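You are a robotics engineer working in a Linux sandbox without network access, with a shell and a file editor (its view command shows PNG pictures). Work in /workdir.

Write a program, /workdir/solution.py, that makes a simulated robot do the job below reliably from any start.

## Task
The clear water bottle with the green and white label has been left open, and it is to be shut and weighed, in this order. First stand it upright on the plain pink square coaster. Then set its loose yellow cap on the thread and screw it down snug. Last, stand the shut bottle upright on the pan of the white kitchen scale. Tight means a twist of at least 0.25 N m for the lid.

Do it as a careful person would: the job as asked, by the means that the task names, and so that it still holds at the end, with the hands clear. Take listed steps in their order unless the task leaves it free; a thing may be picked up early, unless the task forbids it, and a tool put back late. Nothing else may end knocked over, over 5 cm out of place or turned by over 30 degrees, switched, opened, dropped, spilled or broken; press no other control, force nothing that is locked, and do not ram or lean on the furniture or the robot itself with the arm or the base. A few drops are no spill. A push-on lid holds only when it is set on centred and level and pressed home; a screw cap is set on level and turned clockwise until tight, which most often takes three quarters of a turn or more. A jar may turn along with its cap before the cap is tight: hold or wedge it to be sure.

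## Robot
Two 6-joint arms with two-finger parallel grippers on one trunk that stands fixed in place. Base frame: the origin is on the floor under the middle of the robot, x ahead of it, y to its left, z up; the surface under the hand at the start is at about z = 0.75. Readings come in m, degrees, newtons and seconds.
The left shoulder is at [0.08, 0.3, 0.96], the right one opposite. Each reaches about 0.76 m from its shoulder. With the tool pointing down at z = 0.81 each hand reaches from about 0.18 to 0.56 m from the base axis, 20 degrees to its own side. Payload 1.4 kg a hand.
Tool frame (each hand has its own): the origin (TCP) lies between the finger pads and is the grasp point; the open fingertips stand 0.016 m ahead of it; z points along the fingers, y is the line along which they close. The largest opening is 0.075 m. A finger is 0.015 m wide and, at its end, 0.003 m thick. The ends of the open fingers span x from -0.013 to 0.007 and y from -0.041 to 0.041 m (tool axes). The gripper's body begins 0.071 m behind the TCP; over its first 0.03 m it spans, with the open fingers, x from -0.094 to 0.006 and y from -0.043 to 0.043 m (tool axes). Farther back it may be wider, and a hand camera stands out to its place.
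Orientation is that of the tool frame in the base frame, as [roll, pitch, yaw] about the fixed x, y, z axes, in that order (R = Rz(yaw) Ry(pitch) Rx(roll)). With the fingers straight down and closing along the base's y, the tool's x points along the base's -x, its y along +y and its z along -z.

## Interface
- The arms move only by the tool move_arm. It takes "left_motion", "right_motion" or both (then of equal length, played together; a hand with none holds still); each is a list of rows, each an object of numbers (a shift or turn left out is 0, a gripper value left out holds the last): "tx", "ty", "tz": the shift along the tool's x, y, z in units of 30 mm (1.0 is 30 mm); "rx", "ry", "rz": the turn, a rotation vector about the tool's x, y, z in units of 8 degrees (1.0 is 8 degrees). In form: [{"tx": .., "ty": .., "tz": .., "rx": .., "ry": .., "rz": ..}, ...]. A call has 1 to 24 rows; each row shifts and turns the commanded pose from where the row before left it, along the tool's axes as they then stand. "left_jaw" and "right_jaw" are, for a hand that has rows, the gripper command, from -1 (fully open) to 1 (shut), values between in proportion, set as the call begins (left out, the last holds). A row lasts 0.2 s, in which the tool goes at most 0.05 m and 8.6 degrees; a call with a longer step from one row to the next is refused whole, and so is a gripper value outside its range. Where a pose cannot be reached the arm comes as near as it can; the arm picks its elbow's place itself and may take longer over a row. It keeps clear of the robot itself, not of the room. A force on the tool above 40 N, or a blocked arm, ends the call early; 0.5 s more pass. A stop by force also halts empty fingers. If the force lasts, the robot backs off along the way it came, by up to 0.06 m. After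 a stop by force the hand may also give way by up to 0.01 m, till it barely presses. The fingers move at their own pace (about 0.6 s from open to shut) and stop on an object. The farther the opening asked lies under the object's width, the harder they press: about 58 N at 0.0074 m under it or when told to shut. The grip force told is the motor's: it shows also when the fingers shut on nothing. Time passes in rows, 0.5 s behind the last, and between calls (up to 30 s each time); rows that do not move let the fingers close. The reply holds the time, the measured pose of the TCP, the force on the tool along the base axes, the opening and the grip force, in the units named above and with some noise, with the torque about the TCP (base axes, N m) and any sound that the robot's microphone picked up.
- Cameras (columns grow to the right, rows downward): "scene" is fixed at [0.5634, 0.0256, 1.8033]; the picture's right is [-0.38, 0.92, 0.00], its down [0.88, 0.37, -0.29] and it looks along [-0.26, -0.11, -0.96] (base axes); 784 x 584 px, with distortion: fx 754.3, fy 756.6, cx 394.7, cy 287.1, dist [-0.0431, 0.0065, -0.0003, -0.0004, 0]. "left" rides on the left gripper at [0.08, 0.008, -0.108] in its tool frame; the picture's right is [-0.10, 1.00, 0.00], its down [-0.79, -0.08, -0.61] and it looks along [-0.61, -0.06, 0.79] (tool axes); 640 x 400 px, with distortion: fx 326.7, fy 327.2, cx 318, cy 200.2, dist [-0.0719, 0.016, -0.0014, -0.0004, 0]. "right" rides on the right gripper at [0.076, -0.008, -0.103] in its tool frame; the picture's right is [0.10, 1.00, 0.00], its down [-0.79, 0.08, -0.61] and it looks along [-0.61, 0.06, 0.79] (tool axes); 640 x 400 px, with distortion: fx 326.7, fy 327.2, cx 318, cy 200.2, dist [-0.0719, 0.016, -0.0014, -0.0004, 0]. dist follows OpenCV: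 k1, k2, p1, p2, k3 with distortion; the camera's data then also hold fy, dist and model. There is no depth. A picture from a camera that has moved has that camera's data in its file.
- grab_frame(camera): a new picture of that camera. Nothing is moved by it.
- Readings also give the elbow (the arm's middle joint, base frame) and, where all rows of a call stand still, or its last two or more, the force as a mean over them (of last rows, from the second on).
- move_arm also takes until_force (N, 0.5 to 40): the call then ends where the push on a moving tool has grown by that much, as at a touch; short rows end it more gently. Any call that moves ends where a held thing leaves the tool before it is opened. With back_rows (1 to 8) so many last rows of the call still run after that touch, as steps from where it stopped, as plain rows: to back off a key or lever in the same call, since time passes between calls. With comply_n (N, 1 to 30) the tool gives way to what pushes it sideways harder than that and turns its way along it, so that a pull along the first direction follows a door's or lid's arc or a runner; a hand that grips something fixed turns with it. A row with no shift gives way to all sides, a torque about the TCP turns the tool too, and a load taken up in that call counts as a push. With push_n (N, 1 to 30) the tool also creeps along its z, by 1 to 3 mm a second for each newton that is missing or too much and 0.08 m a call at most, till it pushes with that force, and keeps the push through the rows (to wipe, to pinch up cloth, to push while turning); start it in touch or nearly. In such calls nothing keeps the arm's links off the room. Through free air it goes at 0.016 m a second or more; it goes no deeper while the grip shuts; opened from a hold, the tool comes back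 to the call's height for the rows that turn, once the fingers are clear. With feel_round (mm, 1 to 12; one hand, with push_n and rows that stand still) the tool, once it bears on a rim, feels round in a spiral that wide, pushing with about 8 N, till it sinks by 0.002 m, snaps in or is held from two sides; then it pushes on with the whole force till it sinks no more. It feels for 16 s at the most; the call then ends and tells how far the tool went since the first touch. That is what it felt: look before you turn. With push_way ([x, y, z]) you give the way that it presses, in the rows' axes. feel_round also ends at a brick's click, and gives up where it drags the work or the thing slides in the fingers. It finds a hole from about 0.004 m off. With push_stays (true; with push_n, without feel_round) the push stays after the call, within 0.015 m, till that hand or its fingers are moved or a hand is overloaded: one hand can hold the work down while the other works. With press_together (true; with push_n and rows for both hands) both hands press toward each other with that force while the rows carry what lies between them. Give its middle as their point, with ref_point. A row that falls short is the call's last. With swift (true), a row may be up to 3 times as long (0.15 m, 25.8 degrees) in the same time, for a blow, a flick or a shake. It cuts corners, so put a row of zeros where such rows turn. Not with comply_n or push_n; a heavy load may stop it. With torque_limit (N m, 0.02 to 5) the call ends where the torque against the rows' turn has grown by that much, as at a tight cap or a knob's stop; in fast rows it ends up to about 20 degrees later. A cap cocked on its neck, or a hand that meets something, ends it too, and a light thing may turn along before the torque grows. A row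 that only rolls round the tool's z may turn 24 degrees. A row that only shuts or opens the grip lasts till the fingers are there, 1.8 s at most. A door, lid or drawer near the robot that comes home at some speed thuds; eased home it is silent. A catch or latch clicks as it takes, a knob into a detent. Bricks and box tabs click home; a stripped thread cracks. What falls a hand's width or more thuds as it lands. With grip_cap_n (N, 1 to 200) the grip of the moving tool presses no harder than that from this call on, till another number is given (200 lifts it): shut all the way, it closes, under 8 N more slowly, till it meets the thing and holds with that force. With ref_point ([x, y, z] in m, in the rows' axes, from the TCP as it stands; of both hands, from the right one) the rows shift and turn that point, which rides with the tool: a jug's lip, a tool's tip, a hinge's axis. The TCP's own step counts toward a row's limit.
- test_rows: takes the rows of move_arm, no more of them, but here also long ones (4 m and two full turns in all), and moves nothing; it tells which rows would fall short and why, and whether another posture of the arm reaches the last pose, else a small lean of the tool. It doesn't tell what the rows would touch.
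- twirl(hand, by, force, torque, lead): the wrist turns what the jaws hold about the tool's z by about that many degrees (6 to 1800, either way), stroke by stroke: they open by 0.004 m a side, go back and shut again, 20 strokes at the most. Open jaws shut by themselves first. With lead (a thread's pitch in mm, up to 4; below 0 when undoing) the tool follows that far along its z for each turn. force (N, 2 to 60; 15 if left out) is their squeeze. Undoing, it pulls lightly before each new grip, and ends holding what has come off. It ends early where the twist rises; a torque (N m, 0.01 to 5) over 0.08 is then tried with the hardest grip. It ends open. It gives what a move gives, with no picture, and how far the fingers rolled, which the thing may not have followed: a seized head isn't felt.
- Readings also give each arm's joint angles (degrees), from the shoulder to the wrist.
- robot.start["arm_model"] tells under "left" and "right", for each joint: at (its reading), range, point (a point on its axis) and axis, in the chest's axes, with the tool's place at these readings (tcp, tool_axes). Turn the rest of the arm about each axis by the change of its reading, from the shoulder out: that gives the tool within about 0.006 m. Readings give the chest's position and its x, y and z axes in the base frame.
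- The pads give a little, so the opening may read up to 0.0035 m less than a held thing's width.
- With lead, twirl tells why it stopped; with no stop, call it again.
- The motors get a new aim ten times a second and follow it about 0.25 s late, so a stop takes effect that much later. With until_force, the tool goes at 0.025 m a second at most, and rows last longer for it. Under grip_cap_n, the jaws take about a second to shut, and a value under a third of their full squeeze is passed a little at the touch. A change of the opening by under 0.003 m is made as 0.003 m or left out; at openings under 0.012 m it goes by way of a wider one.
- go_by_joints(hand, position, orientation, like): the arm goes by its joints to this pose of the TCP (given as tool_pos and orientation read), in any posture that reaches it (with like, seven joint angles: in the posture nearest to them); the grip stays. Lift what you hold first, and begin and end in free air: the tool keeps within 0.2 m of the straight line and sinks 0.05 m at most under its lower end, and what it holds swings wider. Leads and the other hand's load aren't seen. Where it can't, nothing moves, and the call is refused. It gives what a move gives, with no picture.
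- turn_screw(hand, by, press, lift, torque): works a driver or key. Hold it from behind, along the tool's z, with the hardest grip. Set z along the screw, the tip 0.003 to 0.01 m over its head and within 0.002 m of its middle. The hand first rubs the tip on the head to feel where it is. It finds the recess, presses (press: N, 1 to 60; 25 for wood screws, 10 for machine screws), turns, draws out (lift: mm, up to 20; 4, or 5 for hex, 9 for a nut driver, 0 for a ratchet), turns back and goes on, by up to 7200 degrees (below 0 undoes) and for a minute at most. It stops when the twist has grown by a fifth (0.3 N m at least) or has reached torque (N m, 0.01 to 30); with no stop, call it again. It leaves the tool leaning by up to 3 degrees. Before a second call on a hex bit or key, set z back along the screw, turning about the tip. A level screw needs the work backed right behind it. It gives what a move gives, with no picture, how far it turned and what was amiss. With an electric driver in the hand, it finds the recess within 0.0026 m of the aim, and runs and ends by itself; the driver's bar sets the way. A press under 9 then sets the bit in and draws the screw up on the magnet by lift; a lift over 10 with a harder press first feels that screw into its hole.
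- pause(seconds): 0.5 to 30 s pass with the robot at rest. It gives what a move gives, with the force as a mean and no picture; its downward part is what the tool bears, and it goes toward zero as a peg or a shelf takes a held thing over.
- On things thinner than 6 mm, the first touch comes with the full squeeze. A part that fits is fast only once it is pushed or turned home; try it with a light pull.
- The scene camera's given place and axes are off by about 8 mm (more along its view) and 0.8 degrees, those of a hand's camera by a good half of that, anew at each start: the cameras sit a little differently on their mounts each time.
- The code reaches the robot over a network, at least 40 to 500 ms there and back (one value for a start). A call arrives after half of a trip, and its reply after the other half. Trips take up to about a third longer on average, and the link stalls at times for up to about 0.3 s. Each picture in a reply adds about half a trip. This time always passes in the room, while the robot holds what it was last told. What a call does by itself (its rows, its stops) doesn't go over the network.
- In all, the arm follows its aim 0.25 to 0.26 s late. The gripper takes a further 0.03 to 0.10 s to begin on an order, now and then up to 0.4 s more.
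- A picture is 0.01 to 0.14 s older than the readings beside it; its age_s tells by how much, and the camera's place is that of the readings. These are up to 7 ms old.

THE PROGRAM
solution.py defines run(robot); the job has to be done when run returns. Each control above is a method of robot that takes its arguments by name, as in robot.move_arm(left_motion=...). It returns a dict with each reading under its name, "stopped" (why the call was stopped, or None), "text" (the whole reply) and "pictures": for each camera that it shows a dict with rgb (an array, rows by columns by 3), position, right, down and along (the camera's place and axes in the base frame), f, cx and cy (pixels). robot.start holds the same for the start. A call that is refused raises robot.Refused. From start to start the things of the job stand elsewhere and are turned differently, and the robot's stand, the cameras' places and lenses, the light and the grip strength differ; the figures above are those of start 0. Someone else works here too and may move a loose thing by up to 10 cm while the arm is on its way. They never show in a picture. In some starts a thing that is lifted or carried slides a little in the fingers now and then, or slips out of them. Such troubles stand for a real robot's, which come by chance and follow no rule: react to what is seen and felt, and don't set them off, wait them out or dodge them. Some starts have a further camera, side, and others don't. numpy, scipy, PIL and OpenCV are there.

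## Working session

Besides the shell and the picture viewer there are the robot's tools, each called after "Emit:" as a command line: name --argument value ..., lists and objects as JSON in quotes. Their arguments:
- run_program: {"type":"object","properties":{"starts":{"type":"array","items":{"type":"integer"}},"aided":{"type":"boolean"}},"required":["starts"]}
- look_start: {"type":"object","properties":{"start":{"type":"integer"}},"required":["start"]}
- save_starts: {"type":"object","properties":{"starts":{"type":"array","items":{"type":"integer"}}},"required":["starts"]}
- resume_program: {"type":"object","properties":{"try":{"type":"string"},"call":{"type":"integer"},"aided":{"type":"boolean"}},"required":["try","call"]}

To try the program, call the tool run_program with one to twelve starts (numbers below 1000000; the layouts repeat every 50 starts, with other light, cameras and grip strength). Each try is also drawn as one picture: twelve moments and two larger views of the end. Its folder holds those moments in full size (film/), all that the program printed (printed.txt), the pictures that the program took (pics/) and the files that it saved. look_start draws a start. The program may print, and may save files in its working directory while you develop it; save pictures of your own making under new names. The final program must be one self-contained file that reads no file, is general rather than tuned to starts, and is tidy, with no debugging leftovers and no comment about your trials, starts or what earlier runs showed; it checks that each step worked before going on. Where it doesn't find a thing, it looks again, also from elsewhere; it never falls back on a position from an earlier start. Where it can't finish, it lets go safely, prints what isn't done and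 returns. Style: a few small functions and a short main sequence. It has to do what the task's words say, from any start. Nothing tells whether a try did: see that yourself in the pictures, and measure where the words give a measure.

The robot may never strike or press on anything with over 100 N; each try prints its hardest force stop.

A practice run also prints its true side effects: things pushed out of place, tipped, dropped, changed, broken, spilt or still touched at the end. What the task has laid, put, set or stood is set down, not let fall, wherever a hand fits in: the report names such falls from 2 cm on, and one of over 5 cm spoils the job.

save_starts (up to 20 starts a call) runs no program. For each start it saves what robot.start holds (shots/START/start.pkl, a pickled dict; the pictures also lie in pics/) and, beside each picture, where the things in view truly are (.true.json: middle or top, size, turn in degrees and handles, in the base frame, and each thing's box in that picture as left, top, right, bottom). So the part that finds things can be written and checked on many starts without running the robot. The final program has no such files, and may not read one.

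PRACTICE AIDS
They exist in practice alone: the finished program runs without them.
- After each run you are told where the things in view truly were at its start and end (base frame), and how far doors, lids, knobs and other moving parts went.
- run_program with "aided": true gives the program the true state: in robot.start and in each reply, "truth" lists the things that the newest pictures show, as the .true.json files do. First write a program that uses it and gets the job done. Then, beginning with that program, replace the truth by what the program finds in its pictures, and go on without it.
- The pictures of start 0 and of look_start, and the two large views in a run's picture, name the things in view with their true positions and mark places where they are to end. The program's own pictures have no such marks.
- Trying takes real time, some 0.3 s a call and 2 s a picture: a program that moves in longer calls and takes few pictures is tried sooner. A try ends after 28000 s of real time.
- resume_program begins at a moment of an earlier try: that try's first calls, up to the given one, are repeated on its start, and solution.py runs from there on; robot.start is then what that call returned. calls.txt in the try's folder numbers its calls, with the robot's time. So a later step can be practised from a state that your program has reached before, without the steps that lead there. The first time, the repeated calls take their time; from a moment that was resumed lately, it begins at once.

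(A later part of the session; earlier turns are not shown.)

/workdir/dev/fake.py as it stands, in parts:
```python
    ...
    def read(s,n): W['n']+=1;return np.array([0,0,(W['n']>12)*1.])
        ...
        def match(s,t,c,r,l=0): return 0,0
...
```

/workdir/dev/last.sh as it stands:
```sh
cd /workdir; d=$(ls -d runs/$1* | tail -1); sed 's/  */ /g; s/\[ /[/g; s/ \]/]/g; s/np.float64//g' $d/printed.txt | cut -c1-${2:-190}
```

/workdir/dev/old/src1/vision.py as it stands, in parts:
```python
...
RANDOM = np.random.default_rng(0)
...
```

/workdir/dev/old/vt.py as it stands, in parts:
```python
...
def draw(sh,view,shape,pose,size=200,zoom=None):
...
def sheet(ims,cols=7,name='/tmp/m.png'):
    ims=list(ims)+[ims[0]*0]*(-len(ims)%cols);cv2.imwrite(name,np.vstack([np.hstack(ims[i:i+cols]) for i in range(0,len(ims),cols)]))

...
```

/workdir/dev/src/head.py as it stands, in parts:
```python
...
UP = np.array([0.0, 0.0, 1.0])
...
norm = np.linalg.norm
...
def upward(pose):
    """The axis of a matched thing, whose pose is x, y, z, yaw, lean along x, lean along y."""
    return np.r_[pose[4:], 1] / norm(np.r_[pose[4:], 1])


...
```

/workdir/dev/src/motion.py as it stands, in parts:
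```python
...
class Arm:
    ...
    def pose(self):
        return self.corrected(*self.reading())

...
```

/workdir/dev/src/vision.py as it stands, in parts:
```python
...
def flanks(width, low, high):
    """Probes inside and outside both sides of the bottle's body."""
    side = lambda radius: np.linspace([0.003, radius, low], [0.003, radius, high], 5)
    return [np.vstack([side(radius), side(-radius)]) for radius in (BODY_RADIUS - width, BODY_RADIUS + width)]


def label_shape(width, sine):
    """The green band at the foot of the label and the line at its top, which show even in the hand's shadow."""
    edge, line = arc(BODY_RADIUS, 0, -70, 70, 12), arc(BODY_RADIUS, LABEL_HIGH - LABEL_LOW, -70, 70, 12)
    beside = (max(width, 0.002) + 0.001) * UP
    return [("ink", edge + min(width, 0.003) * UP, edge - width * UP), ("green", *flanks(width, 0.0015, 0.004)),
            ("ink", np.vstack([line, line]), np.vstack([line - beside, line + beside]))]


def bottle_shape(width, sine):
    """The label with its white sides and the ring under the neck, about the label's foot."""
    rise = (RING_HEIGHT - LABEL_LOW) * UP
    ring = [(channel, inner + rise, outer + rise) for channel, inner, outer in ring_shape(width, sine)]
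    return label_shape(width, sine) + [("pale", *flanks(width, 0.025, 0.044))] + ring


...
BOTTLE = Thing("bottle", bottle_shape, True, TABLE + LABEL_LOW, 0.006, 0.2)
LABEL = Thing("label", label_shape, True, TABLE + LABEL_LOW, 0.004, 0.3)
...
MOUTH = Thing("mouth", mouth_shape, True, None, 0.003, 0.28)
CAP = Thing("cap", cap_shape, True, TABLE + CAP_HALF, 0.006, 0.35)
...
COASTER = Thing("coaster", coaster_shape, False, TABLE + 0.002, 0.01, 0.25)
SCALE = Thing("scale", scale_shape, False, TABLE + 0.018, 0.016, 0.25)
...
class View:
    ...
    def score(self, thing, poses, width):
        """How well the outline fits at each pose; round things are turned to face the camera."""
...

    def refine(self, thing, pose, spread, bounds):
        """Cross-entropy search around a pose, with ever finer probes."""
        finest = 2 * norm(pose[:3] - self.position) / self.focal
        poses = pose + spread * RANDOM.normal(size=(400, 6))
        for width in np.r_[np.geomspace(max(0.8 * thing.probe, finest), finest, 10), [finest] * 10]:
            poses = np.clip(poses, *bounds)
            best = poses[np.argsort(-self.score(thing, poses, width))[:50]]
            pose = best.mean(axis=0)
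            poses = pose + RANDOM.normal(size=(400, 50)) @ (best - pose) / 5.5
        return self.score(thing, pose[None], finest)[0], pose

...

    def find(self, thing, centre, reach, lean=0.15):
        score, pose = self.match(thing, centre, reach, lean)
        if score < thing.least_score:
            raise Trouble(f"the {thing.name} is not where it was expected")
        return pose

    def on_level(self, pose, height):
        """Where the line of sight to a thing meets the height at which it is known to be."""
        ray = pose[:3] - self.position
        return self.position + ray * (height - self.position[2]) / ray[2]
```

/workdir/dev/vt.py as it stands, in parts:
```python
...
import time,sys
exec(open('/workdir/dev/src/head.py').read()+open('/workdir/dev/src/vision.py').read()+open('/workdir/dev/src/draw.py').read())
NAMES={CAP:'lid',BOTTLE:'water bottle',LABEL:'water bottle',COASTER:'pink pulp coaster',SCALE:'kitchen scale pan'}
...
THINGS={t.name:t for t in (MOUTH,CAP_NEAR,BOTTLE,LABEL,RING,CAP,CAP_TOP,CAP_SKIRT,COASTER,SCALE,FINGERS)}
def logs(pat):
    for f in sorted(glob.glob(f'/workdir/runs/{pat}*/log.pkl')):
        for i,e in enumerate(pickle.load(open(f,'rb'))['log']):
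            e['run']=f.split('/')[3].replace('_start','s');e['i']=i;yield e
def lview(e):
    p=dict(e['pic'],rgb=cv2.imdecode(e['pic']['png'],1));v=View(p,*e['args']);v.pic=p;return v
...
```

View /tmp/m.png

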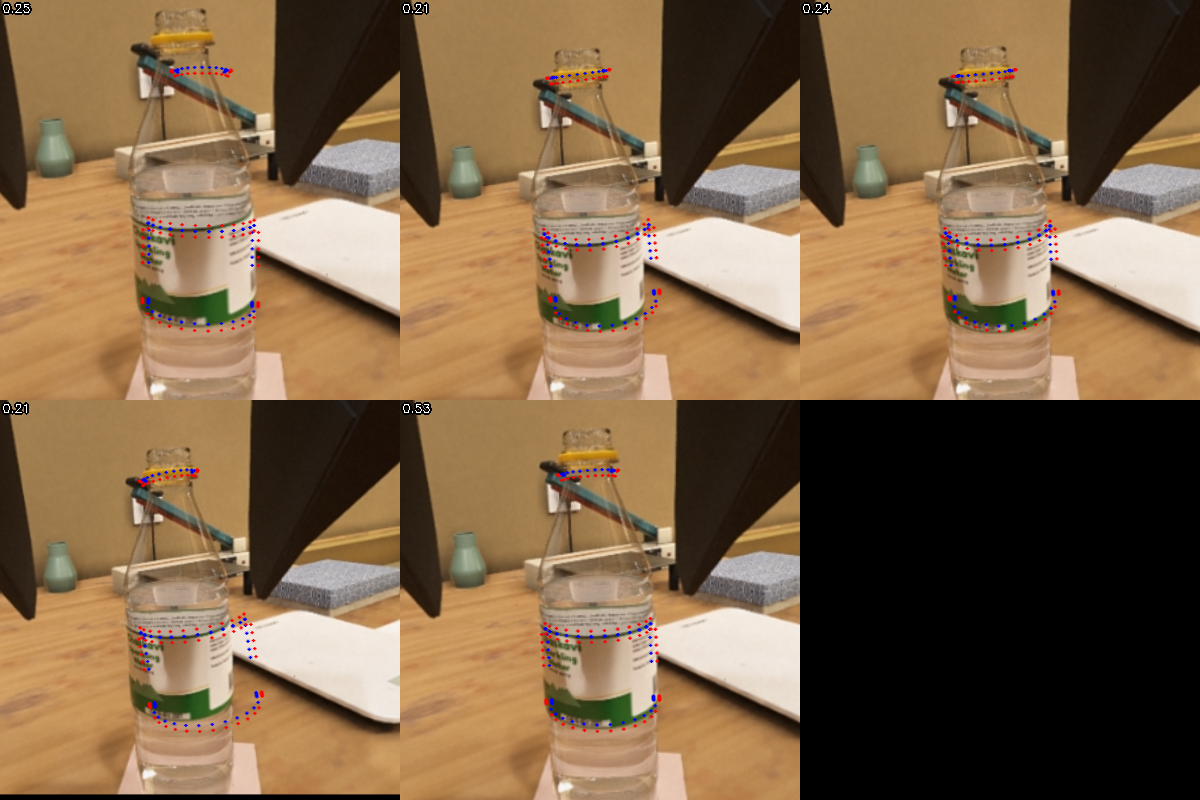

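```bash
cd /workdir/dev; nproc; cat > /tmp/a.py <<'E'
import sys;sys.path.insert(0,'/workdir/dev')
from vt import *
from multiprocessing import Pool
cv2.setNumThreads(1)
np.set_printoptions(precision=1,suppress=True,linewidth=200)
def nop(w,s):
    g=bottle_shape(w,s);return g[:3]+g[4:]
B2=BOTTLE._replace(shape=nop)
E=[e for e in logs('02') if e['thing']=='bottle']
def f(i):
    e=E[i];v=lview(e);return [v.match(t,e['centre'],e['reach'],e['lean']) for t in (BOTTLE,B2,LABEL)]
if __name__=='__main__':
    R=Pool(4).map(f,range(len(E)))
    import collections
    S=collections.defaultdict(list)
    for e,r in zip(E,R):
        d=[norm(r[0][1][:3]-r[k][1][:3])*1e3 for k in (1,2)]
        S[e['fn']].append([x[0] for x in r]+d)
        if d[0]>3 or d[1]>8: print(e['run'],e['i'],e['fn'],['%.2f'%x[0] for x in r],np.array(d),(r[1][1][:3]-e['centre'])*1e3)
    np.set_printoptions(precision=2)
    for k,v in S.items(): print(k,len(v),'min',np.min(v,0)[:3],'med',np.median(v,0))
E
OMP_NUM_THREADS=1 python3 /tmp/a.py
```

```text
2
020s0 3 survey ['0.41', '0.38', '0.36'] [ 0.6 11. ] [-10.2  27.1  10. ]
020s0 5 face_bottle ['0.53', '0.53', '0.57'] [ 0.3 12.2] [ -6.4 -21.8   3.5]
020s0 16 shut_bottle ['0.39', '0.39', '0.39'] [ 0.1 32.4] [21.   5.2  5.4]
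020s0 25 cap_to_ring ['0.51', '0.53', '0.57'] [0.8 9.7] [0.6 0.6 0.1]
020s0 29 cap_to_ring ['0.51', '0.52', '0.56'] [1.4 9.9] [0.8 0.6 0.1]
020s0 31 survey ['0.40', '0.40', '0.38'] [0.8 9. ] [-175.5  156.5   -8. ]
020s0 32 shut_bottle ['0.39', '0.39', '0.40'] [ 0.3 21.1] [17.9 -4.2  0.5]
020s0 45 cap_to_ring ['0.50', '0.52', '0.56'] [1.2 9.4] [2.2 1.4 0.1]
020s0 49 cap_to_ring ['0.51', '0.52', '0.56'] [1.5 9.5] [ 2.8  2.  -0.5]
020s0 51 face_bottle ['0.51', '0.53', '0.56'] [1.5 9.8] [ 3.   1.6 -0.2]
020s0 84 face_bottle ['0.52', '0.55', '0.55'] [0.7 9.3] [1.7 4.6 6.7]
021s13 5 face_bottle ['0.50', '0.51', '0.59'] [ 0.7 12.4] [-14.9 -17.8   0.9]
021s13 16 miss ['0.25', '0.26', '0.28'] [ 0.3 15.8] [ 4.4 -0.4 -2.9]
021s13 31 face_bottle ['0.44', '0.43', '0.52'] [ 0.3 12.9] [  4.1 -28.1   0.9]
021s13 41 miss ['0.28', '0.28', '0.29'] [ 0.6 13.4] [ 5.9 10.2 -5.8]
021s13 45 survey ['0.21', '0.23', '0.28'] [143.  283.5] [168.9 113.4  36. ]
021s13 46 survey ['0.23', '0.24', '0.29'] [ 24.7 126.3] [162.7 124.1  39.2]
021s13 47 survey ['0.18', '0.21', '0.31'] [  0.6 186.5] [  2.1 125.8  -8.1]
021s13 48 survey ['0.42', '0.42', '0.46'] [ 2.  37.6] [-244.7  -29.8   -3.5]
021s13 50 face_bottle ['0.21', '0.21', '0.29'] [  1.1 139.1] [  9.8  -5.1 -38. ]
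021s13 60 miss ['0.30', '0.31', '0.29'] [0.8 9.5] [  4.4 -10.3  -8.3]
021s13 62 face_bottle ['0.37', '0.45', '0.47'] [ 4.  10.8] [  6.7 -12.    0.8]
021s13 74 miss ['0.30', '0.30', '0.29'] [ 1.5 10.9] [ 5.7 -9.8 -7.5]
021s13 76 face_bottle ['0.35', '0.43', '0.48'] [4.5 3.9] [  8.  -11.4   1.8]
021s13 84 miss ['0.27', '0.27', '0.28'] [ 2.1 11.9] [ 7.5 -9.9 -7.9]
021s2 5 face_bottle ['0.52', '0.52', '0.59'] [0.3 8.8] [  0.5 -10.5  -0.2]
021s2 19 face_bottle ['0.43', '0.49', '0.61'] [3.4 3.1] [-0.2  5.   1.4]
021s2 31 face_bottle ['0.46', '0.51', '0.58'] [ 4.7 12.2] [-6.1 -4.2 -2.9]
021s22 5 face_bottle ['0.16', '0.18', '0.27'] [ 99. 117.] [-46.2  -0.4 -15.2]
021s22 15 miss ['0.42', '0.41', '0.40'] [ 0.6 10.3] [13.9 -1.9 -2.4]
021s22 17 face_bottle ['0.48', '0.49', '0.61'] [ 0.9 11.1] [ 8.2 -3.5  3.7]
021s22 27 face_bottle ['0.49', '0.51', '0.60'] [ 2.2 10.7] [ 3.4 -5.  -1.2]
021s27 40 face_bottle ['0.41', '0.41', '0.45'] [ 0.2 10.2] [-1.8 -6.5 -1.1]
021s32 3 survey ['0.43', '0.41', '0.40'] [ 4.7 13.5] [  83.4 -152.9   27.3]
021s32 5 face_bottle ['0.57', '0.57', '0.62'] [ 0.2 11.7] [-28.   -3.    3.7]
021s32 19 face_bottle ['0.52', '0.54', '0.62'] [ 1.5 12. ] [ 3.6 -0.9  0.2]
021s32 23 survey ['0.40', '0.38', '0.38'] [ 0.4 30.4] [-70.1 -72.   -7.1]
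021s32 24 shut_bottle ['0.43', '0.53', '0.57'] [8.  6.5] [ -6.2 -23.5  -2.2]
021s32 27 face_bottle ['0.53', '0.52', '0.58'] [ 1. 11.] [-7.4 -5.6 -0.3]
021s4 3 survey ['0.38', '0.37', '0.36'] [ 1.6 16.2] [ 19.   -6.4 -20.8]
021s4 5 face_bottle ['0.48', '0.50', '0.57'] [ 1.1 11. ] [ 2.7  3.5 -1.3]
021s4 11 survey ['0.38', '0.37', '0.37'] [ 3.6 14.5] [ 26.6   1.7 -11.9]
021s4 27 face_bottle ['0.42', '0.50', '0.58'] [ 5.9 10. ] [-3.  -1.8  0.9]
022s13 6 face_bottle ['0.36', '0.36', '0.37'] [ 2.7 38. ] [10.6 24.3 -9.1]
022s13 7 face_bottle ['0.49', '0.50', '0.56'] [ 2.4 11.6] [-13.4  -8.2  19.2]
022s13 24 shut_bottle ['0.42', '0.42', '0.48'] [ 0.1 26.6] [-0.9  3.4  6.3]
022s13 27 face_bottle ['0.31', '0.36', '0.35'] [ 4.1 20.7] [ -2.8  10.2 -13. ]
022s13 28 face_bottle ['0.44', '0.48', '0.56'] [4.4 8.1] [ -5.6 -12.5  12.4]
022s13 35 cap_to_ring ['0.42', '0.48', '0.54'] [4.5 6.5] [ 0.4 -4.2  1.3]
022s13 39 cap_to_ring ['0.41', '0.47', '0.53'] [ 3.9 12.8] [ 0.5 -3.8  1.3]
022s13 43 cap_to_ring ['0.42', '0.49', '0.54'] [4.3 5.9] [ 1.2 -3.6  1.2]
022s13 71 shut_bottle ['0.40', '0.39', '0.46'] [ 0.1 33.6] [-7.9  4.7  0.7]
022s13 73 face_bottle ['0.28', '0.30', '0.32'] [ 2.9 23.3] [-13.8  13.8 -11.3]
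022s13 74 face_bottle ['0.45', '0.52', '0.55'] [ 4.  17.9] [ -3.8 -12.7  10.8]
022s13 88 face_bottle ['0.28', '0.31', '0.31'] [ 1.8 32.1] [-21.    8.7 -13.7]
022s13 89 face_bottle ['0.42', '0.47', '0.56'] [ 4.3 23.9] [ 1.  -9.6  6.7]
022s13 106 shut_bottle ['0.39', '0.38', '0.46'] [ 0.1 29.4] [-8.1  4.2  1. ]
022s13 108 face_bottle ['0.25', '0.28', '0.29'] [11.9 29.7] [-22.1  14.4  -8.5]
022s13 109 face_bottle ['0.42', '0.47', '0.55'] [ 4.4 20.3] [  0.7 -17.7  15.7]
022s13 110 grasp_bottle ['0.33', '0.31', '0.58'] [24.9  4.8] [-1.3 11.8 10.7]
022s13 119 face_bottle ['0.17', '0.15', '0.25'] [133.4 251. ] [ 58.2   4.8 -39.7]
022s22 6 face_bottle ['0.41', '0.42', '0.42'] [ 1.5 17.3] [11.3 16.4 -1. ]
022s22 7 face_bottle ['0.34', '0.50', '0.55'] [ 2.5 15.4] [-11.4  -1.9  12.8]
022s22 28 shut_bottle ['0.41', '0.40', '0.39'] [ 0.1 19.9] [-8.4  4.9 -6.9]
022s22 31 face_bottle ['0.45', '0.45', '0.46'] [ 0.9 21.2] [ 2.6  6.8 -7.4]
022s22 32 face_bottle ['0.50', '0.52', '0.57'] [ 2.2 10. ] [-7.5 -3.4  9.9]
022s22 39 cap_to_ring ['0.51', '0.53', '0.57'] [0.9 9.7] [ 1.3  2.3 -0.1]
022s22 43 cap_to_ring ['0.52', '0.53', '0.57'] [ 1.5 10.2] [ 1.1  2.7 -0.2]
022s22 47 cap_to_ring ['0.51', '0.53', '0.56'] [1.5 9.7] [ 1.5  2.9 -0.3]
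022s22 51 cap_to_ring ['0.49', '0.52', '0.56'] [2.5 9.4] [ 1.5  2.6 -0.2]
022s22 59 shut_bottle ['0.40', '0.40', '0.39'] [ 0.1 18.8] [-1.5  5.  -1.1]
022s22 66 face_bottle ['0.46', '0.46', '0.47'] [ 0.9 13.3] [ -1.3   7.6 -15.2]
022s22 67 face_bottle ['0.48', '0.53', '0.59'] [ 2.6 11. ] [-7.5 -7.7 13.6]
022s22 70 shut_bottle ['0.40', '0.40', '0.39'] [ 0.2 23.6] [-0.5  5.8 -0. ]
022s22 77 face_bottle ['0.45', '0.46', '0.49'] [ 0.3 21.2] [ -4.6  11.  -12.7]
022s22 78 face_bottle ['0.47', '0.49', '0.57'] [ 1.2 11.1] [-8.3 -6.8 13.2]
022s32 6 face_bottle ['0.41', '0.39', '0.40'] [ 8. 23.] [ 29.3 -21.   -4.6]
022s32 17 face_bottle ['0.56', '0.55', '0.59'] [ 0.3 10.3] [-11.6  -4.4  11.7]
022s32 18 grasp_bottle ['0.37', '0.35', '0.59'] [0.3 8.8] [-4.6  2.8  2.4]
022s32 35 shut_bottle ['0.33', '0.51', '0.54'] [ 5.7 26.5] [  0.5 -28.    9.3]
022s32 39 face_bottle ['0.53', '0.53', '0.55'] [0.7 9.4] [-12.9  -8.9  13.8]
022s32 45 shut_bottle ['0.33', '0.52', '0.55'] [ 5.2 30. ] [ -3.2 -23.7   0.8]
022s32 48 face_bottle ['0.35', '0.34', '0.35'] [ 1.3 30.4] [  1.9  -0.  -16.5]
022s32 49 face_bottle ['0.52', '0.53', '0.55'] [ 0.7 11.2] [-14.4 -10.4  16.4]
022s6 6 face_bottle ['0.15', '0.15', '0.25'] [150.4 236.7] [-23.7  48.6 -27.6]
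022s6 11 face_bottle ['0.15', '0.15', '0.26'] [150.2 238. ] [-25.6  46.6 -24.5]
022s6 16 face_bottle ['0.15', '0.15', '0.26'] [149.7 234.5] [105.6  24.7 -36.1]
025s13 5 face_bottle ['0.35', '0.35', '0.36'] [ 2.  35.5] [10.6 24.4 -8.6]
025s13 6 face_bottle ['0.50', '0.51', '0.56'] [ 1.  10.6] [-13.5  -8.5  20.1]
025s13 23 shut_bottle ['0.41', '0.41', '0.48'] [ 0.2 23.1] [-1.3  3.8  6.8]
025s13 26 face_bottle ['0.32', '0.36', '0.35'] [ 2.6 21.5] [ -2.9  10.  -14.9]
025s13 27 face_bottle ['0.44', '0.46', '0.54'] [ 3.1 21.9] [ -6.  -13.9  12.9]
025s13 34 cap_to_ring ['0.42', '0.49', '0.53'] [4.7 8.3] [ 0.2 -2.2  1.6]
025s13 38 cap_to_ring ['0.42', '0.49', '0.55'] [4.3 7.7] [ 0.3 -2.1  1.6]
025s13 42 cap_to_ring ['0.40', '0.46', '0.54'] [4.4 6.7] [ 0.1 -2.2  1.6]
025s13 46 cap_to_ring ['0.41', '0.47', '0.54'] [4.  6.7] [ 0.7 -1.8  1.6]
025s13 50 cap_to_ring ['0.41', '0.47', '0.54'] [4.1 6.5] [ 0.1 -1.8  1.5]
025s13 54 cap_to_ring ['0.41', '0.46', '0.54'] [ 4.6 12.9] [-0.  -2.2  1.6]
025s13 58 cap_to_ring ['0.41', '0.46', '0.54'] [4.8 6.1] [-0.  -2.3  1.6]
025s13 62 cap_to_ring ['0.41', '0.45', '0.54'] [4.1 5.6] [ 0.1 -1.6  1.6]
025s13 66 cap_to_ring ['0.41', '0.46', '0.55'] [3.8 5.9] [ 0.1 -1.8  1.9]
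025s13 68 grasp_bottle ['0.27', '0.24', '0.42'] [16.7 19.9] [-2.4  5.5  7.6]
025s13 72 shut_bottle ['0.39', '0.38', '0.46'] [ 0.4 21.4] [-8.5  4.4  0. ]
025s13 74 face_bottle ['0.30', '0.32', '0.36'] [ 3.  20.4] [-11.3  20.3 -12. ]
025s13 75 face_bottle ['0.44', '0.49', '0.54'] [ 5.5 17.2] [ -5.8 -16.   14.8]
025s13 76 grasp_bottle ['0.22', '0.22', '0.41'] [14.5 23.1] [-2.7 -2.1  5.9]
025s13 92 face_bottle ['0.29', '0.33', '0.33'] [ 1.1 15.6] [-13.7  21.2  -7.2]
025s13 93 face_bottle ['0.45', '0.50', '0.54'] [ 5.8 18.5] [ -2.5 -10.9  12.3]
025s13 94 grasp_bottle ['0.30', '0.27', '0.49'] [17.  11.7] [-1.5  8.4  9.8]
025s22 5 face_bottle ['0.40', '0.41', '0.41'] [1.9 9.1] [11.4 15.7 -1.2]
025s22 6 face_bottle ['0.34', '0.50', '0.58'] [ 2.2 13. ] [-14.2  -2.5  16. ]
025s22 27 shut_bottle ['0.41', '0.40', '0.39'] [ 0.2 19.2] [-8.7  4.9 -6.9]
025s22 30 face_bottle ['0.45', '0.45', '0.47'] [0.7 9. ] [ 2.3  6.8 -7.5]
025s22 31 face_bottle ['0.48', '0.51', '0.57'] [ 1.9 13.8] [-7.3 -4.  10.1]
025s22 38 cap_to_ring ['0.51', '0.52', '0.56'] [0.9 9.9] [0.8 2.6 0.2]
025s22 42 cap_to_ring ['0.51', '0.53', '0.57'] [2.2 9.8] [1.  2.3 0.2]
025s22 48 shut_bottle ['0.40', '0.39', '0.40'] [ 0.1 18.3] [-1.6  4.8 -1.3]
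025s22 51 face_bottle ['0.45', '0.45', '0.47'] [ 1.3 12.2] [ -3.4   9.3 -11.7]
025s22 52 face_bottle ['0.49', '0.50', '0.60'] [ 1.6 11. ] [-8.2 -5.5 10.2]
025s22 59 cap_to_ring ['0.51', '0.52', '0.57'] [1.1 9.3] [0.7 2.5 0.4]
025s22 63 cap_to_ring ['0.51', '0.52', '0.56'] [ 0.9 10. ] [0.6 2.2 0.5]
025s22 67 cap_to_ring ['0.49', '0.52', '0.57'] [2.3 9.7] [0.3 2.5 0.3]
025s22 84 face_bottle ['0.45', '0.45', '0.47'] [ 0.3 21.5] [ -3.4   3.9 -11.9]
025s22 85 face_bottle ['0.46', '0.53', '0.59'] [ 2.6 14.5] [-7.2 -5.8 11. ]
025s32 5 face_bottle ['0.40', '0.39', '0.40'] [ 2.5 12.9] [ 29.1 -21.3  -3.8]
025s32 6 face_bottle ['0.59', '0.56', '0.64'] [0.2 9.2] [-14.6  -4.4  17. ]
025s32 24 shut_bottle ['0.24', '0.51', '0.53'] [26.  14.8] [  1.3 -28.1   8.4]
025s32 26 face_bottle ['0.38', '0.38', '0.34'] [ 1.7 32.8] [  0.8  -5.4 -14.3]
025s32 27 face_bottle ['0.53', '0.53', '0.56'] [ 0.4 11.3] [-11.8  -7.   13.2]
025s32 28 grasp_bottle ['0.20', '0.18', '0.60'] [ 3.  49.2] [ 19.   11.8 -37.6]
025s6 5 face_bottle ['0.40', '0.39', '0.43'] [ 0.3 26.6] [35.2 13.4 11.7]
025s6 6 face_bottle ['0.55', '0.54', '0.60'] [ 0.3 11.6] [-8.  -1.   6.5]
025s6 7 grasp_bottle ['0.41', '0.40', '0.53'] [ 0.6 14.8] [-1.8 -1.1  3.2]
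025s6 29 shut_bottle ['0.40', '0.39', '0.43'] [ 0.1 34.7] [22.2  4.9  9.3]
025s6 32 face_bottle ['0.35', '0.35', '0.39'] [ 1.8 30.9] [ 15.3  25.9 -18. ]
025s6 33 face_bottle ['0.38', '0.46', '0.54'] [ 5.2 19.7] [ -9.1 -12.7  18.2]
025s6 40 cap_to_ring ['0.38', '0.46', '0.53'] [ 5.7 14.4] [-1.2 -4.5  1.3]
025s6 44 cap_to_ring ['0.39', '0.44', '0.53'] [ 5.4 14.5] [-1.3 -4.3  1.2]
025s6 48 cap_to_ring ['0.34', '0.45', '0.52'] [ 3.  19.8] [-0.7 -3.6  1.4]
025s6 50 grasp_bottle ['0.29', '0.30', '0.51'] [ 0.2 16.1] [-0.1  1.4  5.9]
025s6 63 face_bottle ['0.35', '0.36', '0.35'] [ 9.7 39.3] [  4.7  15.7 -16.8]
025s6 64 face_bottle ['0.39', '0.48', '0.54'] [ 6.3 18.3] [-4.7 -6.2 11.5]
025s6 65 grasp_bottle ['0.23', '0.23', '0.53'] [3.3 0.6] [1.  2.8 8.1]
survey 15 min [0.18 0.21 0.26] med [ 0.36  0.35  0.36  0.94 13.5 ]
face_bottle 83 min [0.15 0.15 0.25] med [ 0.44  0.47  0.54  1.78 12.23]
grasp_bottle 43 min [0.2  0.18 0.41] med [0.37 0.35 0.6  1.38 3.56]
miss 16 min [0.25 0.26 0.22] med [0.32 0.32 0.3  0.65 4.71]
shut_bottle 19 min [0.24 0.38 0.39] med [ 0.4   0.4   0.46  0.16 21.39]
cap_to_ring 29 min [0.34 0.44 0.52] med [0.42 0.49 0.55 2.98 9.55]
```

```bash
cd /workdir/dev; python3 - <<'E'
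import re
s=open('src/vision.py').read()
s=s.replace('''    """The label with its white sides and the ring under the neck, about the label's foot."""''','''    """The label and the ring under the neck, about the label's foot."""''')
s=s.replace('''label_shape(width, sine) + [("pale", *flanks(width, 0.025, 0.044))] + ring''','''label_shape(width, sine) + ring''')
s=s[:s.index('\n    def on_level')]
open('src/vision.py','w').write(s)
E
cat > /tmp/a.py <<'E'
import sys;sys.path.insert(0,'/workdir/dev')
from vt import *
from multiprocessing import Pool
cv2.setNumThreads(1)
np.set_printoptions(precision=1,suppress=True,linewidth=200)
E=[e for e in logs('02') if e['thing']=='bottle' and e['fn']=='grasp_bottle' and e['run'][:3] in('022','025','020')]
def f(i):
    e=E[i];v=lview(e);return [v.match(t,e['centre'],[.03,.03,.02],.14) for t in (BOTTLE,LABEL,LABEL)]
def side(e,p):
    a=(p[:3]-e['args'][0])*[1,1,0];a/=norm(a);return np.r_[np.degrees(a@np.cross(upward(p),UP)),np.degrees(a@upward(p)),(p[:3]-e['centre'])@a*1e3,(p[2]-e['centre'][2])*1e3]
if __name__=='__main__':
    R=Pool(2).map(f,range(len(E)))
    for e,r in zip(E,R): print(e['run'],e['i'],*['%.2f %s'%(s,side(e,p)) for s,p in r])
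E
OMP_NUM_THREADS=1 python3 /tmp/a.py | sed 's/  */ /g'
```

```text
020s0 6 0.44 [ 0.7 -0.5 -2.8 2.6] 0.66 [ 1. -3.9 1.2 4.7] 0.66 [ 1. -3.9 1.2 4.7]
020s0 52 0.36 [ 0.8 -2.3 2.7 3.6] 0.64 [ 0.8 -3.7 2.4 3.9] 0.64 [ 0.8 -3.7 2.4 3.9]
020s0 85 0.37 [ 0.3 -2.2 2.2 4.1] 0.65 [ 0.7 -4.1 2.5 4.7] 0.65 [ 0.9 -4.3 2.3 4.7]
022s13 8 0.29 [-0.6 -0.9 -1.2 2.8] 0.58 [-1. -4.6 1.6 4.8] 0.58 [-0.9 -4.5 1.6 4.8]
022s13 45 0.31 [ 0.5 -5.1 -2.9 3. ] 0.56 [-0.5 -4.5 -3.1 2.8] 0.46 [ 1.4 -2.7 10. 8.8]
022s13 75 0.29 [ 0.9 -5. -2.1 3.6] 0.56 [ 0.1 -4.4 -2.9 3.2] 0.55 [ 0.2 -5. -2.4 3.5]
022s13 90 0.31 [ 1. -4.5 -2.1 2.6] 0.56 [ 0.3 -3.7 -2.5 2.3] 0.56 [ 0.3 -3.8 -2.5 2.3]
022s13 110 0.30 [ 1.3 0.3 -9.8 0.5] 0.58 [ 0.6 -6.2 -6.6 2.6] 0.58 [ 0.6 -6.2 -6.6 2.6]
022s22 8 0.41 [-1.9 -1.5 0.6 3.9] 0.68 [-1.2 -2.9 1.4 4.4] 0.68 [-1.2 -2.9 1.4 4.4]
022s22 53 0.42 [-1.8 -0.9 1. 1.4] 0.69 [-1.3 -2.2 2.1 2.1] 0.69 [-1.3 -2.2 2.1 2.1]
022s32 8 0.37 [ 0. -2.3 -2.3 3.7] 0.69 [ 0.3 -4.8 -0.4 4.9] 0.69 [ 0.3 -4.7 -0.4 4.9]
022s32 18 0.35 [-0. -1.5 -3.8 2.5] 0.59 [-4. -6.5 2.6 6.4] 0.60 [-4. -6.5 2.7 6.4]
025s13 7 0.31 [-0.7 -0.8 -2.8 2.6] 0.60 [-1. -4. -0.1 4.3] 0.61 [-0.9 -4.1 -0. 4.3]
025s13 68 0.23 [ 0.8 -1.3 5. 7.5] 0.43 [ 1.9 -1.5 7.7 8.7] 0.53 [ 0.1 -6.6 2.2 5.7]
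025s13 76 0.22 [ 1.3 2.6 -2.5 5.9] 0.52 [ 0.6 -6.6 -2.1 6.1] 0.52 [ 0.6 -6.7 -2.1 6.1]
025s13 94 0.27 [ 0.6 -4.5 9.4 10.3] 0.48 [ 3.3 -1. 6.6 8.4] 0.48 [ 3.2 -0.7 6.3 8.2]
025s22 7 0.43 [-2.2 -1.8 1.3 4.2] 0.69 [-1.7 -3.1 1.4 4.6] 0.69 [-2. -3.1 1.3 4.5]
025s22 69 0.31 [-1.3 -6.3 4.2 4.7] 0.64 [-0.8 -5. 4.6 4.5] 0.64 [-0.8 -5. 4.7 4.6]
025s22 86 0.38 [-1.3 -5.3 4.3 3.6] 0.67 [-1.1 -1.1 0.9 1.6] 0.67 [-1.1 -1.1 1. 1.7]
025s32 7 0.39 [-0.2 -2.6 -1.9 4. ] 0.69 [-0.3 -4.7 -0.7 5. ] 0.69 [-0.3 -4.7 -0.7 5. ]
025s32 28 0.25 [-0.1 -9.4 4.6 8.7] 0.60 [ 0.4 -6.6 3.5 7.7] 0.60 [ 0.4 -6.5 3.5 7.6]
025s6 7 0.40 [-0.5 -1. -2. 3.2] 0.54 [ 3.3 -2.6 11.5 10.7] 0.55 [ 3.2 -2.7 11.7 10.8]
025s6 50 0.29 [ 0.3 -5.2 1. 5.9] 0.50 [ 3.8 -5.1 15.1 13.6] 0.51 [ 4. -4.7 14.9 13.5]
025s6 65 0.30 [-0.3 -1.3 -7.3 3.3] 0.54 [ 4.9 -5. 4. 9.1] 0.59 [-0.7 -2.9 -6.6 4.1]
```

```bash
cd /workdir/dev; cat > /tmp/a.py <<'E'
import sys;sys.path.insert(0,'/workdir/dev')
from vt import *
np.set_printoptions(precision=2,suppress=True,linewidth=200)
def marks(v,thing,pose):
    w=2*norm(pose[:3]-v.position)/v.focal
    return np.array([v.score(thing._replace(shape=lambda w,s,i=i:thing.shape(w,s)[i:i+1]),pose[None],w)[0] for i in range(len(thing.shape(w,.5)))])
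ims=[];im2=[]
for r,i in (('025_start6',7),('025_start6',50),('025_start13',94),('022_start32',18)):
    e=list(logs(r))[i];v=lview(e)
    for t,o in((BOTTLE,ims),(LABEL,im2)):
        s,p=v.match(t,e['centre'],[.03,.03,.02],.14);print(r,i,t.name,marks(v,BOTTLE,p));o.append(draw(v,LABEL,p,'%.2f'%s,320))
sheet(ims+im2,4)
E
python3 /tmp/a.py
```

```text
025_start6 7 bottle [0.59 0.63 0.55 0.28 0.28]
025_start6 7 label [ 0.54  0.54  0.55 -0.01 -0.1 ]
025_start6 50 bottle [0.62 0.61 0.5  0.1  0.28]
025_start6 50 label [0.53 0.48 0.51 0.02 0.05]
025_start13 94 bottle [0.4  0.49 0.51 0.16 0.16]
025_start13 94 label [ 0.46  0.56  0.46  0.09 -0.09]
022_start32 18 bottle [0.67 0.46 0.62 0.29 0.19]
022_start32 18 label [ 0.64  0.58  0.59 -0.08 -0.09]
```

View /tmp/m.png

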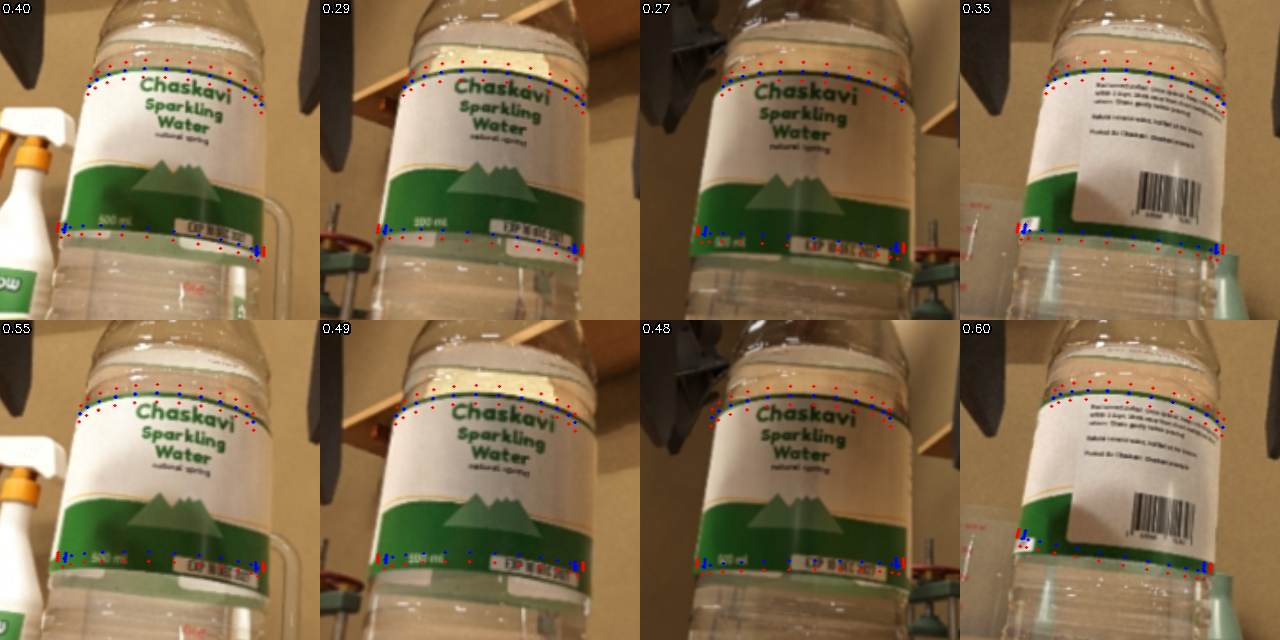

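```bash
cd /workdir/dev; python3 - <<'E'
s=open('src/vision.py').read()
a=s.index('    def refine(');b=s.index('    def find(')
s=s[:a]+'''    def refine(self, thing, pose, spread, bounds, probe):
        """Cross-entropy search around a pose, with ever finer probes."""
        finest = 2 * norm(pose[:3] - self.position) / self.focal
        poses = pose + spread * RANDOM.normal(size=(400, 6))
        for width in np.r_[np.geomspace(max(0.8 * probe, finest), finest, 10), [finest] * 10]:
            poses = np.clip(poses, *bounds)
            best = poses[np.argsort(-self.score(thing, poses, width))[:50]]
            pose = best.mean(axis=0)
            poses = pose + RANDOM.normal(size=(400, 50)) @ (best - pose) / 5.5
        return self.score(thing, pose[None], finest)[0], pose

    def search(self, thing, centre, reach, bounds, probe):
        """Refine the few most promising of many random poses."""
        poses = np.clip(centre + RANDOM.uniform(-1, 1, (60000, 6)) * reach, *bounds)
        scores = np.concatenate([self.score(thing, part, probe) for part in np.split(poses, 6)])
        spread = np.minimum(reach / [3, 3, 3, 3, 1, 1], [probe] * 3 + [0.15, 8 * probe, 8 * probe])
        for _ in range(3):
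            pose = poses[scores.argmax()]
            scores[norm(poses[:, :3] - pose[:3], axis=1) < reach[0] / 8] = -1
            yield self.refine(thing, pose, spread, bounds, probe)

    def match(self, thing, centre, reach, lean):
        """Score and pose of the best fit within reach of the centre and leaning by no more than lean."""
        centre, reach = np.r_[centre, 0, 0, 0], np.r_[reach * np.ones(3), 2 * np.pi * (thing in (COASTER, SCALE)), lean, lean]
        bounds = centre - reach, centre + reach
        fits = list(self.search(thing, centre, reach * [1, 1, 1, 0.5, 0.3, 0.3], bounds, thing.probe))
        pose = max(fits, key=lambda fit: fit[0])[1]
        fits += self.search(thing, pose, np.minimum(reach, [0.015, 0.015, 0.01, 0.1, 0.08, 0.08]), bounds, thing.probe / 2.5)
        return max(fits, key=lambda fit: fit[0])

'''+s[b:]
open('src/vision.py','w').write(s)
E
cat > /tmp/a.py <<'E'
import sys;sys.path.insert(0,'/workdir/dev')
from vt import *
from multiprocessing import Pool
import collections
cv2.setNumThreads(1)
np.set_printoptions(precision=1,suppress=True,linewidth=200)
E=[e for e in logs('025')]
def f(i):
    e=E[i];v=lview(e);t=time.time();th=THINGS[e['thing']]
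    if e['fn']=='grasp_bottle' and th is BOTTLE: return v.match(LABEL,e['centre'],[.03,.03,.02],.14),time.time()-t
    return v.match(th,e['centre'],e['reach'],e['lean']),time.time()-t
def side(e,p):
    a=(p[:3]-e['args'][0])*[1,1,0];a/=norm(a);return np.r_[np.degrees(a@np.cross(upward(p),UP)),np.degrees(a@upward(p)),(p[:3]-e['centre'])@a*1e3,(p[2]-e['centre'][2])*1e3]
if __name__=='__main__':
    R=Pool(2).map(f,range(len(E)));S=collections.defaultdict(list)
    for e,((s,p),t) in zip(E,R):
        S[e['thing']].append([s-e['score'],t])
        if e['fn']=='grasp_bottle' and e['thing']=='bottle': print(e['run'],e['i'],'%.2f %s'%(s,side(e,p)))
        elif e['thing']!='bottle' and abs(s-e['score'])>.03: print('   ',e['run'],e['i'],e['thing'],'%.2f>%.2f'%(e['score'],s),(p[:3]-e['pose'][:3])*1e3)
    np.set_printoptions(precision=3)
    for k,v in S.items(): print(k,len(v),np.mean(v,0))
E
OMP_NUM_THREADS=1 python3 /tmp/a.py | sed 's/  */ /g'
```

```text
025s13 7 0.60 [-1. -4.1 -0.1 4.3]
 025s13 8 label 0.37>0.57 [-4.7 -4.5 -3.7]
 025s13 9 label 0.40>0.60 [-3. -3.9 -4. ]
 025s13 19 coaster 0.26>0.35 [ 9.5 -1. 0. ]
025s13 68 0.53 [ 0.1 -6.7 2.2 5.7]
 025s13 69 label 0.24>0.40 [-0.2 -4.2 -3.1]
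025s13 76 0.52 [ 0.6 -6.7 -2.1 6.2]
 025s13 77 label 0.36>0.40 [-0.1 -2. -1.2]
025s13 94 0.48 [ 5.5 -3.2 3.5 7.2]
 025s13 95 label 0.41>0.45 [0.1 0.3 0.1]
 025s13 96 label 0.40>0.55 [-0.1 -6.4 -4.7]
 025s13 97 label 0.45>0.59 [-0.2 -0.5 -1.3]
 025s13 100 scale 0.28>0.32 [3.5 1.6 0. ]
 025s13 104 label 0.48>0.59 [-0.5 -1.1 -1.8]
 025s13 109 scale 0.45>0.50 [-0.5 -2.5 0. ]
025s22 7 0.69 [-2. -3.1 1.2 4.5]
 025s22 22 coaster 0.24>0.29 [ 1.3 -3.2 0. ]
 025s22 23 coaster 0.25>0.30 [-2. 1.3 0. ]
025s22 69 0.64 [-0.8 -5. 4.6 4.6]
025s22 86 0.67 [-1.1 -1.1 0.9 1.6]
 025s22 101 scale 0.40>0.62 [-3.6 3.7 0. ]
025s32 7 0.69 [-0.3 -4.7 -0.7 5. ]
 025s32 17 coaster 0.28>0.22 [ -3.1 -11.1 0. ]
025s32 28 0.60 [ 0.4 -6.6 3.5 7.6]
025s6 7 0.60 [-0.2 -3.9 0.2 4.7]
 025s6 9 label 0.35>0.46 [-3.8 -0.8 -3.4]
 025s6 11 label 0.45>0.55 [-1.5 0. -2.2]
 025s6 22 coaster 0.36>0.40 [ 1.2 -1.5 0. ]
025s6 50 0.55 [ 0.2 -4.8 0.7 5.7]
 025s6 51 label 0.33>0.47 [-4.1 -4.1 -4.2]
025s6 65 0.59 [-0.7 -2.9 -6.5 4.1]
 025s6 68 label 0.46>0.58 [-3.9 -3.9 -3.9]
 025s6 69 label 0.47>0.61 [-3.8 -4.2 -3.7]
 025s6 72 label 0.47>0.64 [-4.3 -4.1 -3.7]
 025s6 74 scale 0.18>0.22 [7.5 0.7 0. ]
 025s6 80 label 0.52>0.65 [-0.1 0.3 -0.6]
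 025s6 84 label 0.52>0.65 [-7. -1.6 -4.8]
 025s6 86 scale 0.49>0.56 [ 2. -5.2 0. ]
 025s6 87 label 0.52>0.65 [-7. -1.6 -4.8]
fingertips 8 [0.001 0.223]
coaster 27 [0.007 0.219]
mouth 28 [0. 0.251]
bottle 61 [0.084 0.354]
label 65 [0.035 0.302]
cap on the bottle 32 [0.003 0.202]
cap 33 [0.001 0.237]
cap at the fingers 26 [0.001 0.25 ]
neck 22 [0.002 0.17 ]
cap in the hand 17 [0. 0.16]
scale 24 [0.019 0.275]
```

```bash
cd /workdir/dev; for s in 22 13 6; do bash last.sh 025_start$s 150 | grep -E 'neck|OFFSET' | cut -c1-150; echo; done
```

```text
 35 le seat_cap neck 0.34 d[4.5 1.4 -2.5] lean[1.7 -1.6] err[6.6 1.7 -2.] tilt 0
 37 le cap_to_ring neck 0.35 d[0.1 -0. 0.] lean[1.7 -1.7] err[6.6 1.7 -2.] tilt 0
OFFSET left [10.8 1. -35.2] both [9.1 1.1 -33.7] true (array([8.1, 0.2, -33.5]), 1, 0)
 41 le cap_to_ring neck 0.41 d[-1.3 -0.1 2.3] lean[1.1 -0.3] err[5.3 1.6 0.3] tilt 0
OFFSET left [-1.3 -0.1 -23.9] both [-0.2 -0.2 -25.2] true (array([-1.1, -0.9, -25.5]), 1, 0)
 45 le cap_to_ring neck 0.17 d[3.5 -0.1 2.5] lean[1.7 1.7] err[6.1 1.6 -0.5] tilt 2
Trouble: the neck is not where it was expected
 56 le seat_cap neck 0.35 d[1.9 1.7 0.8] lean[1.6 -1.6] err[5.2 2.4 1.3] tilt 0
 58 le cap_to_ring neck 0.37 d[0.1 -0. -0.1] lean[1.5 -1.3] err[5.3 2.4 1.2] tilt 0
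OFFSET left [5.5 1.2 -33.4] both [6.2 1.1 -34.7] true (array([6.1, 0.4, -34.5]), 0, 0)
 62 le cap_to_ring neck 0.36 d[-1.8 -0.1 2.] lean[1.5 -0.4] err[3.4 2.3 3.3] tilt 0
OFFSET left [-2.1 0.2 -22.9] both [-0.1 0. -25.7] true (array([-1.1, -0.9, -26.5]), 0, 0)
 66 le cap_to_ring neck 0.40 d[-1.5 -0.3 2.5] lean[-1.1 1.7] err[3.7 1.1 3.8] tilt 0
OFFSET left [-3.4 -0.6 -10.] both [0. -0.9 -13.8] true (array([0. , 0. , -14.5]), 0, 0)

 31 le seat_cap neck 0.45 d[1.4 -0.3 -0.] lean[1.6 -1.3] err[-0.4 -2. 0.5] tilt 0
 33 le cap_to_ring neck 0.46 d[-0.6 0.2 0.8] lean[1.7 -1.4] err[-1. -1.8 1.2] tilt 0
OFFSET left [5.9 0.5 -32.] both [8.1 0.4 -36.2] true (array([7.9, 1. , -35.5]), 1, 0)
 37 le cap_to_ring neck 0.42 d[-0.8 0.1 0.] lean[1.7 -1.7] err[-1.2 -1.9 0.5] tilt 0
OFFSET left [-1.6 -1.3 -18.4] both [-0.7 -1.3 -19.8] true (array([0.1, -1. , -21.5]), 2, 0)
 41 le cap_to_ring neck 0.46 d[-0.1 0.3 0.5] lean[1.6 -1.2] err[-0.5 -1.7 1.] tilt 0
OFFSET left [-0.7 1.3 -28.8] both [0.7 1.2 -32.1] true (array([0.9, 1.1, -31.5]), 1, 0)
 45 le cap_to_ring neck 0.47 d[0.5 0.1 0.2] lean[0.7 -0.5] err[0.1 -1.8 0.7] tilt 0
OFFSET left [-0.5 -0.5 -22.4] both [-1. -0.5 -23.2] true (array([0. , 0. , -24.5]), 2, 0)
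 49 le cap_to_ring neck 0.45 d[0.3 0.2 -0.1] lean[1.7 -1.] err[-0.1 -1.8 0.4] tilt 0
OFFSET left [0.8 1. -28.7] both [1.6 0.9 -31.9] true (array([0.9, 1.1, -31.5]), 1, 0)
 53 le cap_to_ring neck 0.45 d[0.5 -0.2 -0.3] lean[0.9 -1.2] err[0.1 -2.2 0.2] tilt 0
OFFSET left [-1.9 -1. -20.3] both [-1.6 -1. -21.5] true (array([-0.9, -1.1, -22.5]), 2, 0)
 57 le cap_to_ring neck 0.46 d[0.2 0.2 0.7] lean[0.1 -0.5] err[-0.2 -1.8 1.2] tilt 0
OFFSET left [0.4 -0.1 -27.2] both [1. -0.1 -29.7] true (array([1. , 0.1, -30.5]), 1, 0)
 61 le cap_to_ring neck 0.46 d[-0.5 0.3 0.8] lean[1.2 -0.4] err[-0.9 -1.7 1.3] tilt 0
OFFSET left [-0.6 0.1 -25.9] both [0. 0. -27.3] true (array([1. , 0.1, -28.5]), 1, 0)
 65 le cap_to_ring neck 0.41 d[-1.6 -0. 1.2] lean[0.9 -1.2] err[-2. -2. 1.7] tilt 0
OFFSET left [-4. -0.2 -14.] both [-1.5 -0.3 -16.7] true (array([0. , 0. , -18.5]), 1, 0)

 37 le seat_cap neck 0.53 d[-4.7 4.2 2.7] lean[1.7 1.7] err[-4.7 -10.6 3.2] tilt 0
 39 le cap_to_ring neck 0.53 d[-0. 0. -0.1] lean[1.7 1.7] err[-4.7 -10.6 3.] tilt 0
OFFSET left [-8.7 4.3 -28.4] both [-1.9 4. -35.8] true (array([-1.3, 3.9, -35.5]), 1, 0)
 43 le cap_to_ring neck 0.45 d[1. -0.5 -0.9] lean[1.6 -1.7] err[-3.7 -11.1 2.3] tilt 0
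OFFSET left [-5.1 0.3 -21.1] both [-0.1 0.1 -27.5] true (array([0.9, 1.1, -27.5]), 1, 0)
 47 le cap_to_ring neck 0.51 d[3.5 -1.5 -2.] lean[-0.9 -1.7] err[-2.2 -12.1 0.2] tilt 1
OFFSET left [-5.8 0.4 -9.2] both [0.4 0.1 -13.5] true (array([-0.2, 2. , -13.5]), 1, 1)
```

```bash
cd /workdir/dev; cat > /tmp/a.py <<'E'
import sys;sys.path.insert(0,'/workdir/dev')
from vt import *
from multiprocessing import Pool
import collections
cv2.setNumThreads(1)
np.set_printoptions(precision=2,suppress=True,linewidth=200)
E=[e for e in logs('02') if e['cam']=='scene' and e['fn']=='bottle_from_above' and 'water bottle' in e['T'] and e['score']>.3]
def f(i):
    e=E[i];v=lview(e);c=e['pose'][:3].copy();c[2]-=.002 if e['thing']=='mouth' else .009
    return v.match(MOUTH,c+.002*UP,[.008,.008,0],0)[0],v.match(CAP,c+.009*UP,[.008,.008,0],0)[0]
if __name__=='__main__':
    R=Pool(2).map(f,range(len(E)));S=collections.defaultdict(list)
    for e,r in zip(E,R):
        T=e['T'];on='lid' in T and T['lid']['centre'][2]>.9
        S[e['run'],on].append(r)
    for k,v in S.items(): print(k,len(v),'mouth',np.array([np.min(v,0)[0],np.max(v,0)[0]]),'cap',np.array([np.min(v,0)[1],np.max(v,0)[1]]))
E
OMP_NUM_THREADS=1 python3 /tmp/a.py | sed 's/  */ /g'
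```

```text
('022s13', False) 5 mouth [0.39 0.45] cap [0.2 0.38]
('022s13', True) 6 mouth [0.01 0.38] cap [0.11 0.7 ]
('022s22', False) 8 mouth [0.36 0.44] cap [0.07 0.36]
('022s32', False) 7 mouth [0.41 0.48] cap [0.26 0.33]
('022s6', False) 3 mouth [0.42 0.42] cap [0.13 0.15]
('025s13', False) 5 mouth [0.37 0.45] cap [0.17 0.4 ]
('025s13', True) 7 mouth [-0.01 0.07] cap [0.67 0.71]
('025s22', False) 7 mouth [0.37 0.46] cap [0.08 0.36]
('025s22', True) 8 mouth [-0.15 0.45] cap [0.58 0.64]
('025s32', False) 5 mouth [0.4 0.5] cap [0.22 0.4 ]
('025s6', False) 7 mouth [0.32 0.51] cap [0.12 0.51]
('025s6', True) 7 mouth [-0. 0.13] cap [0.58 0.69]
```

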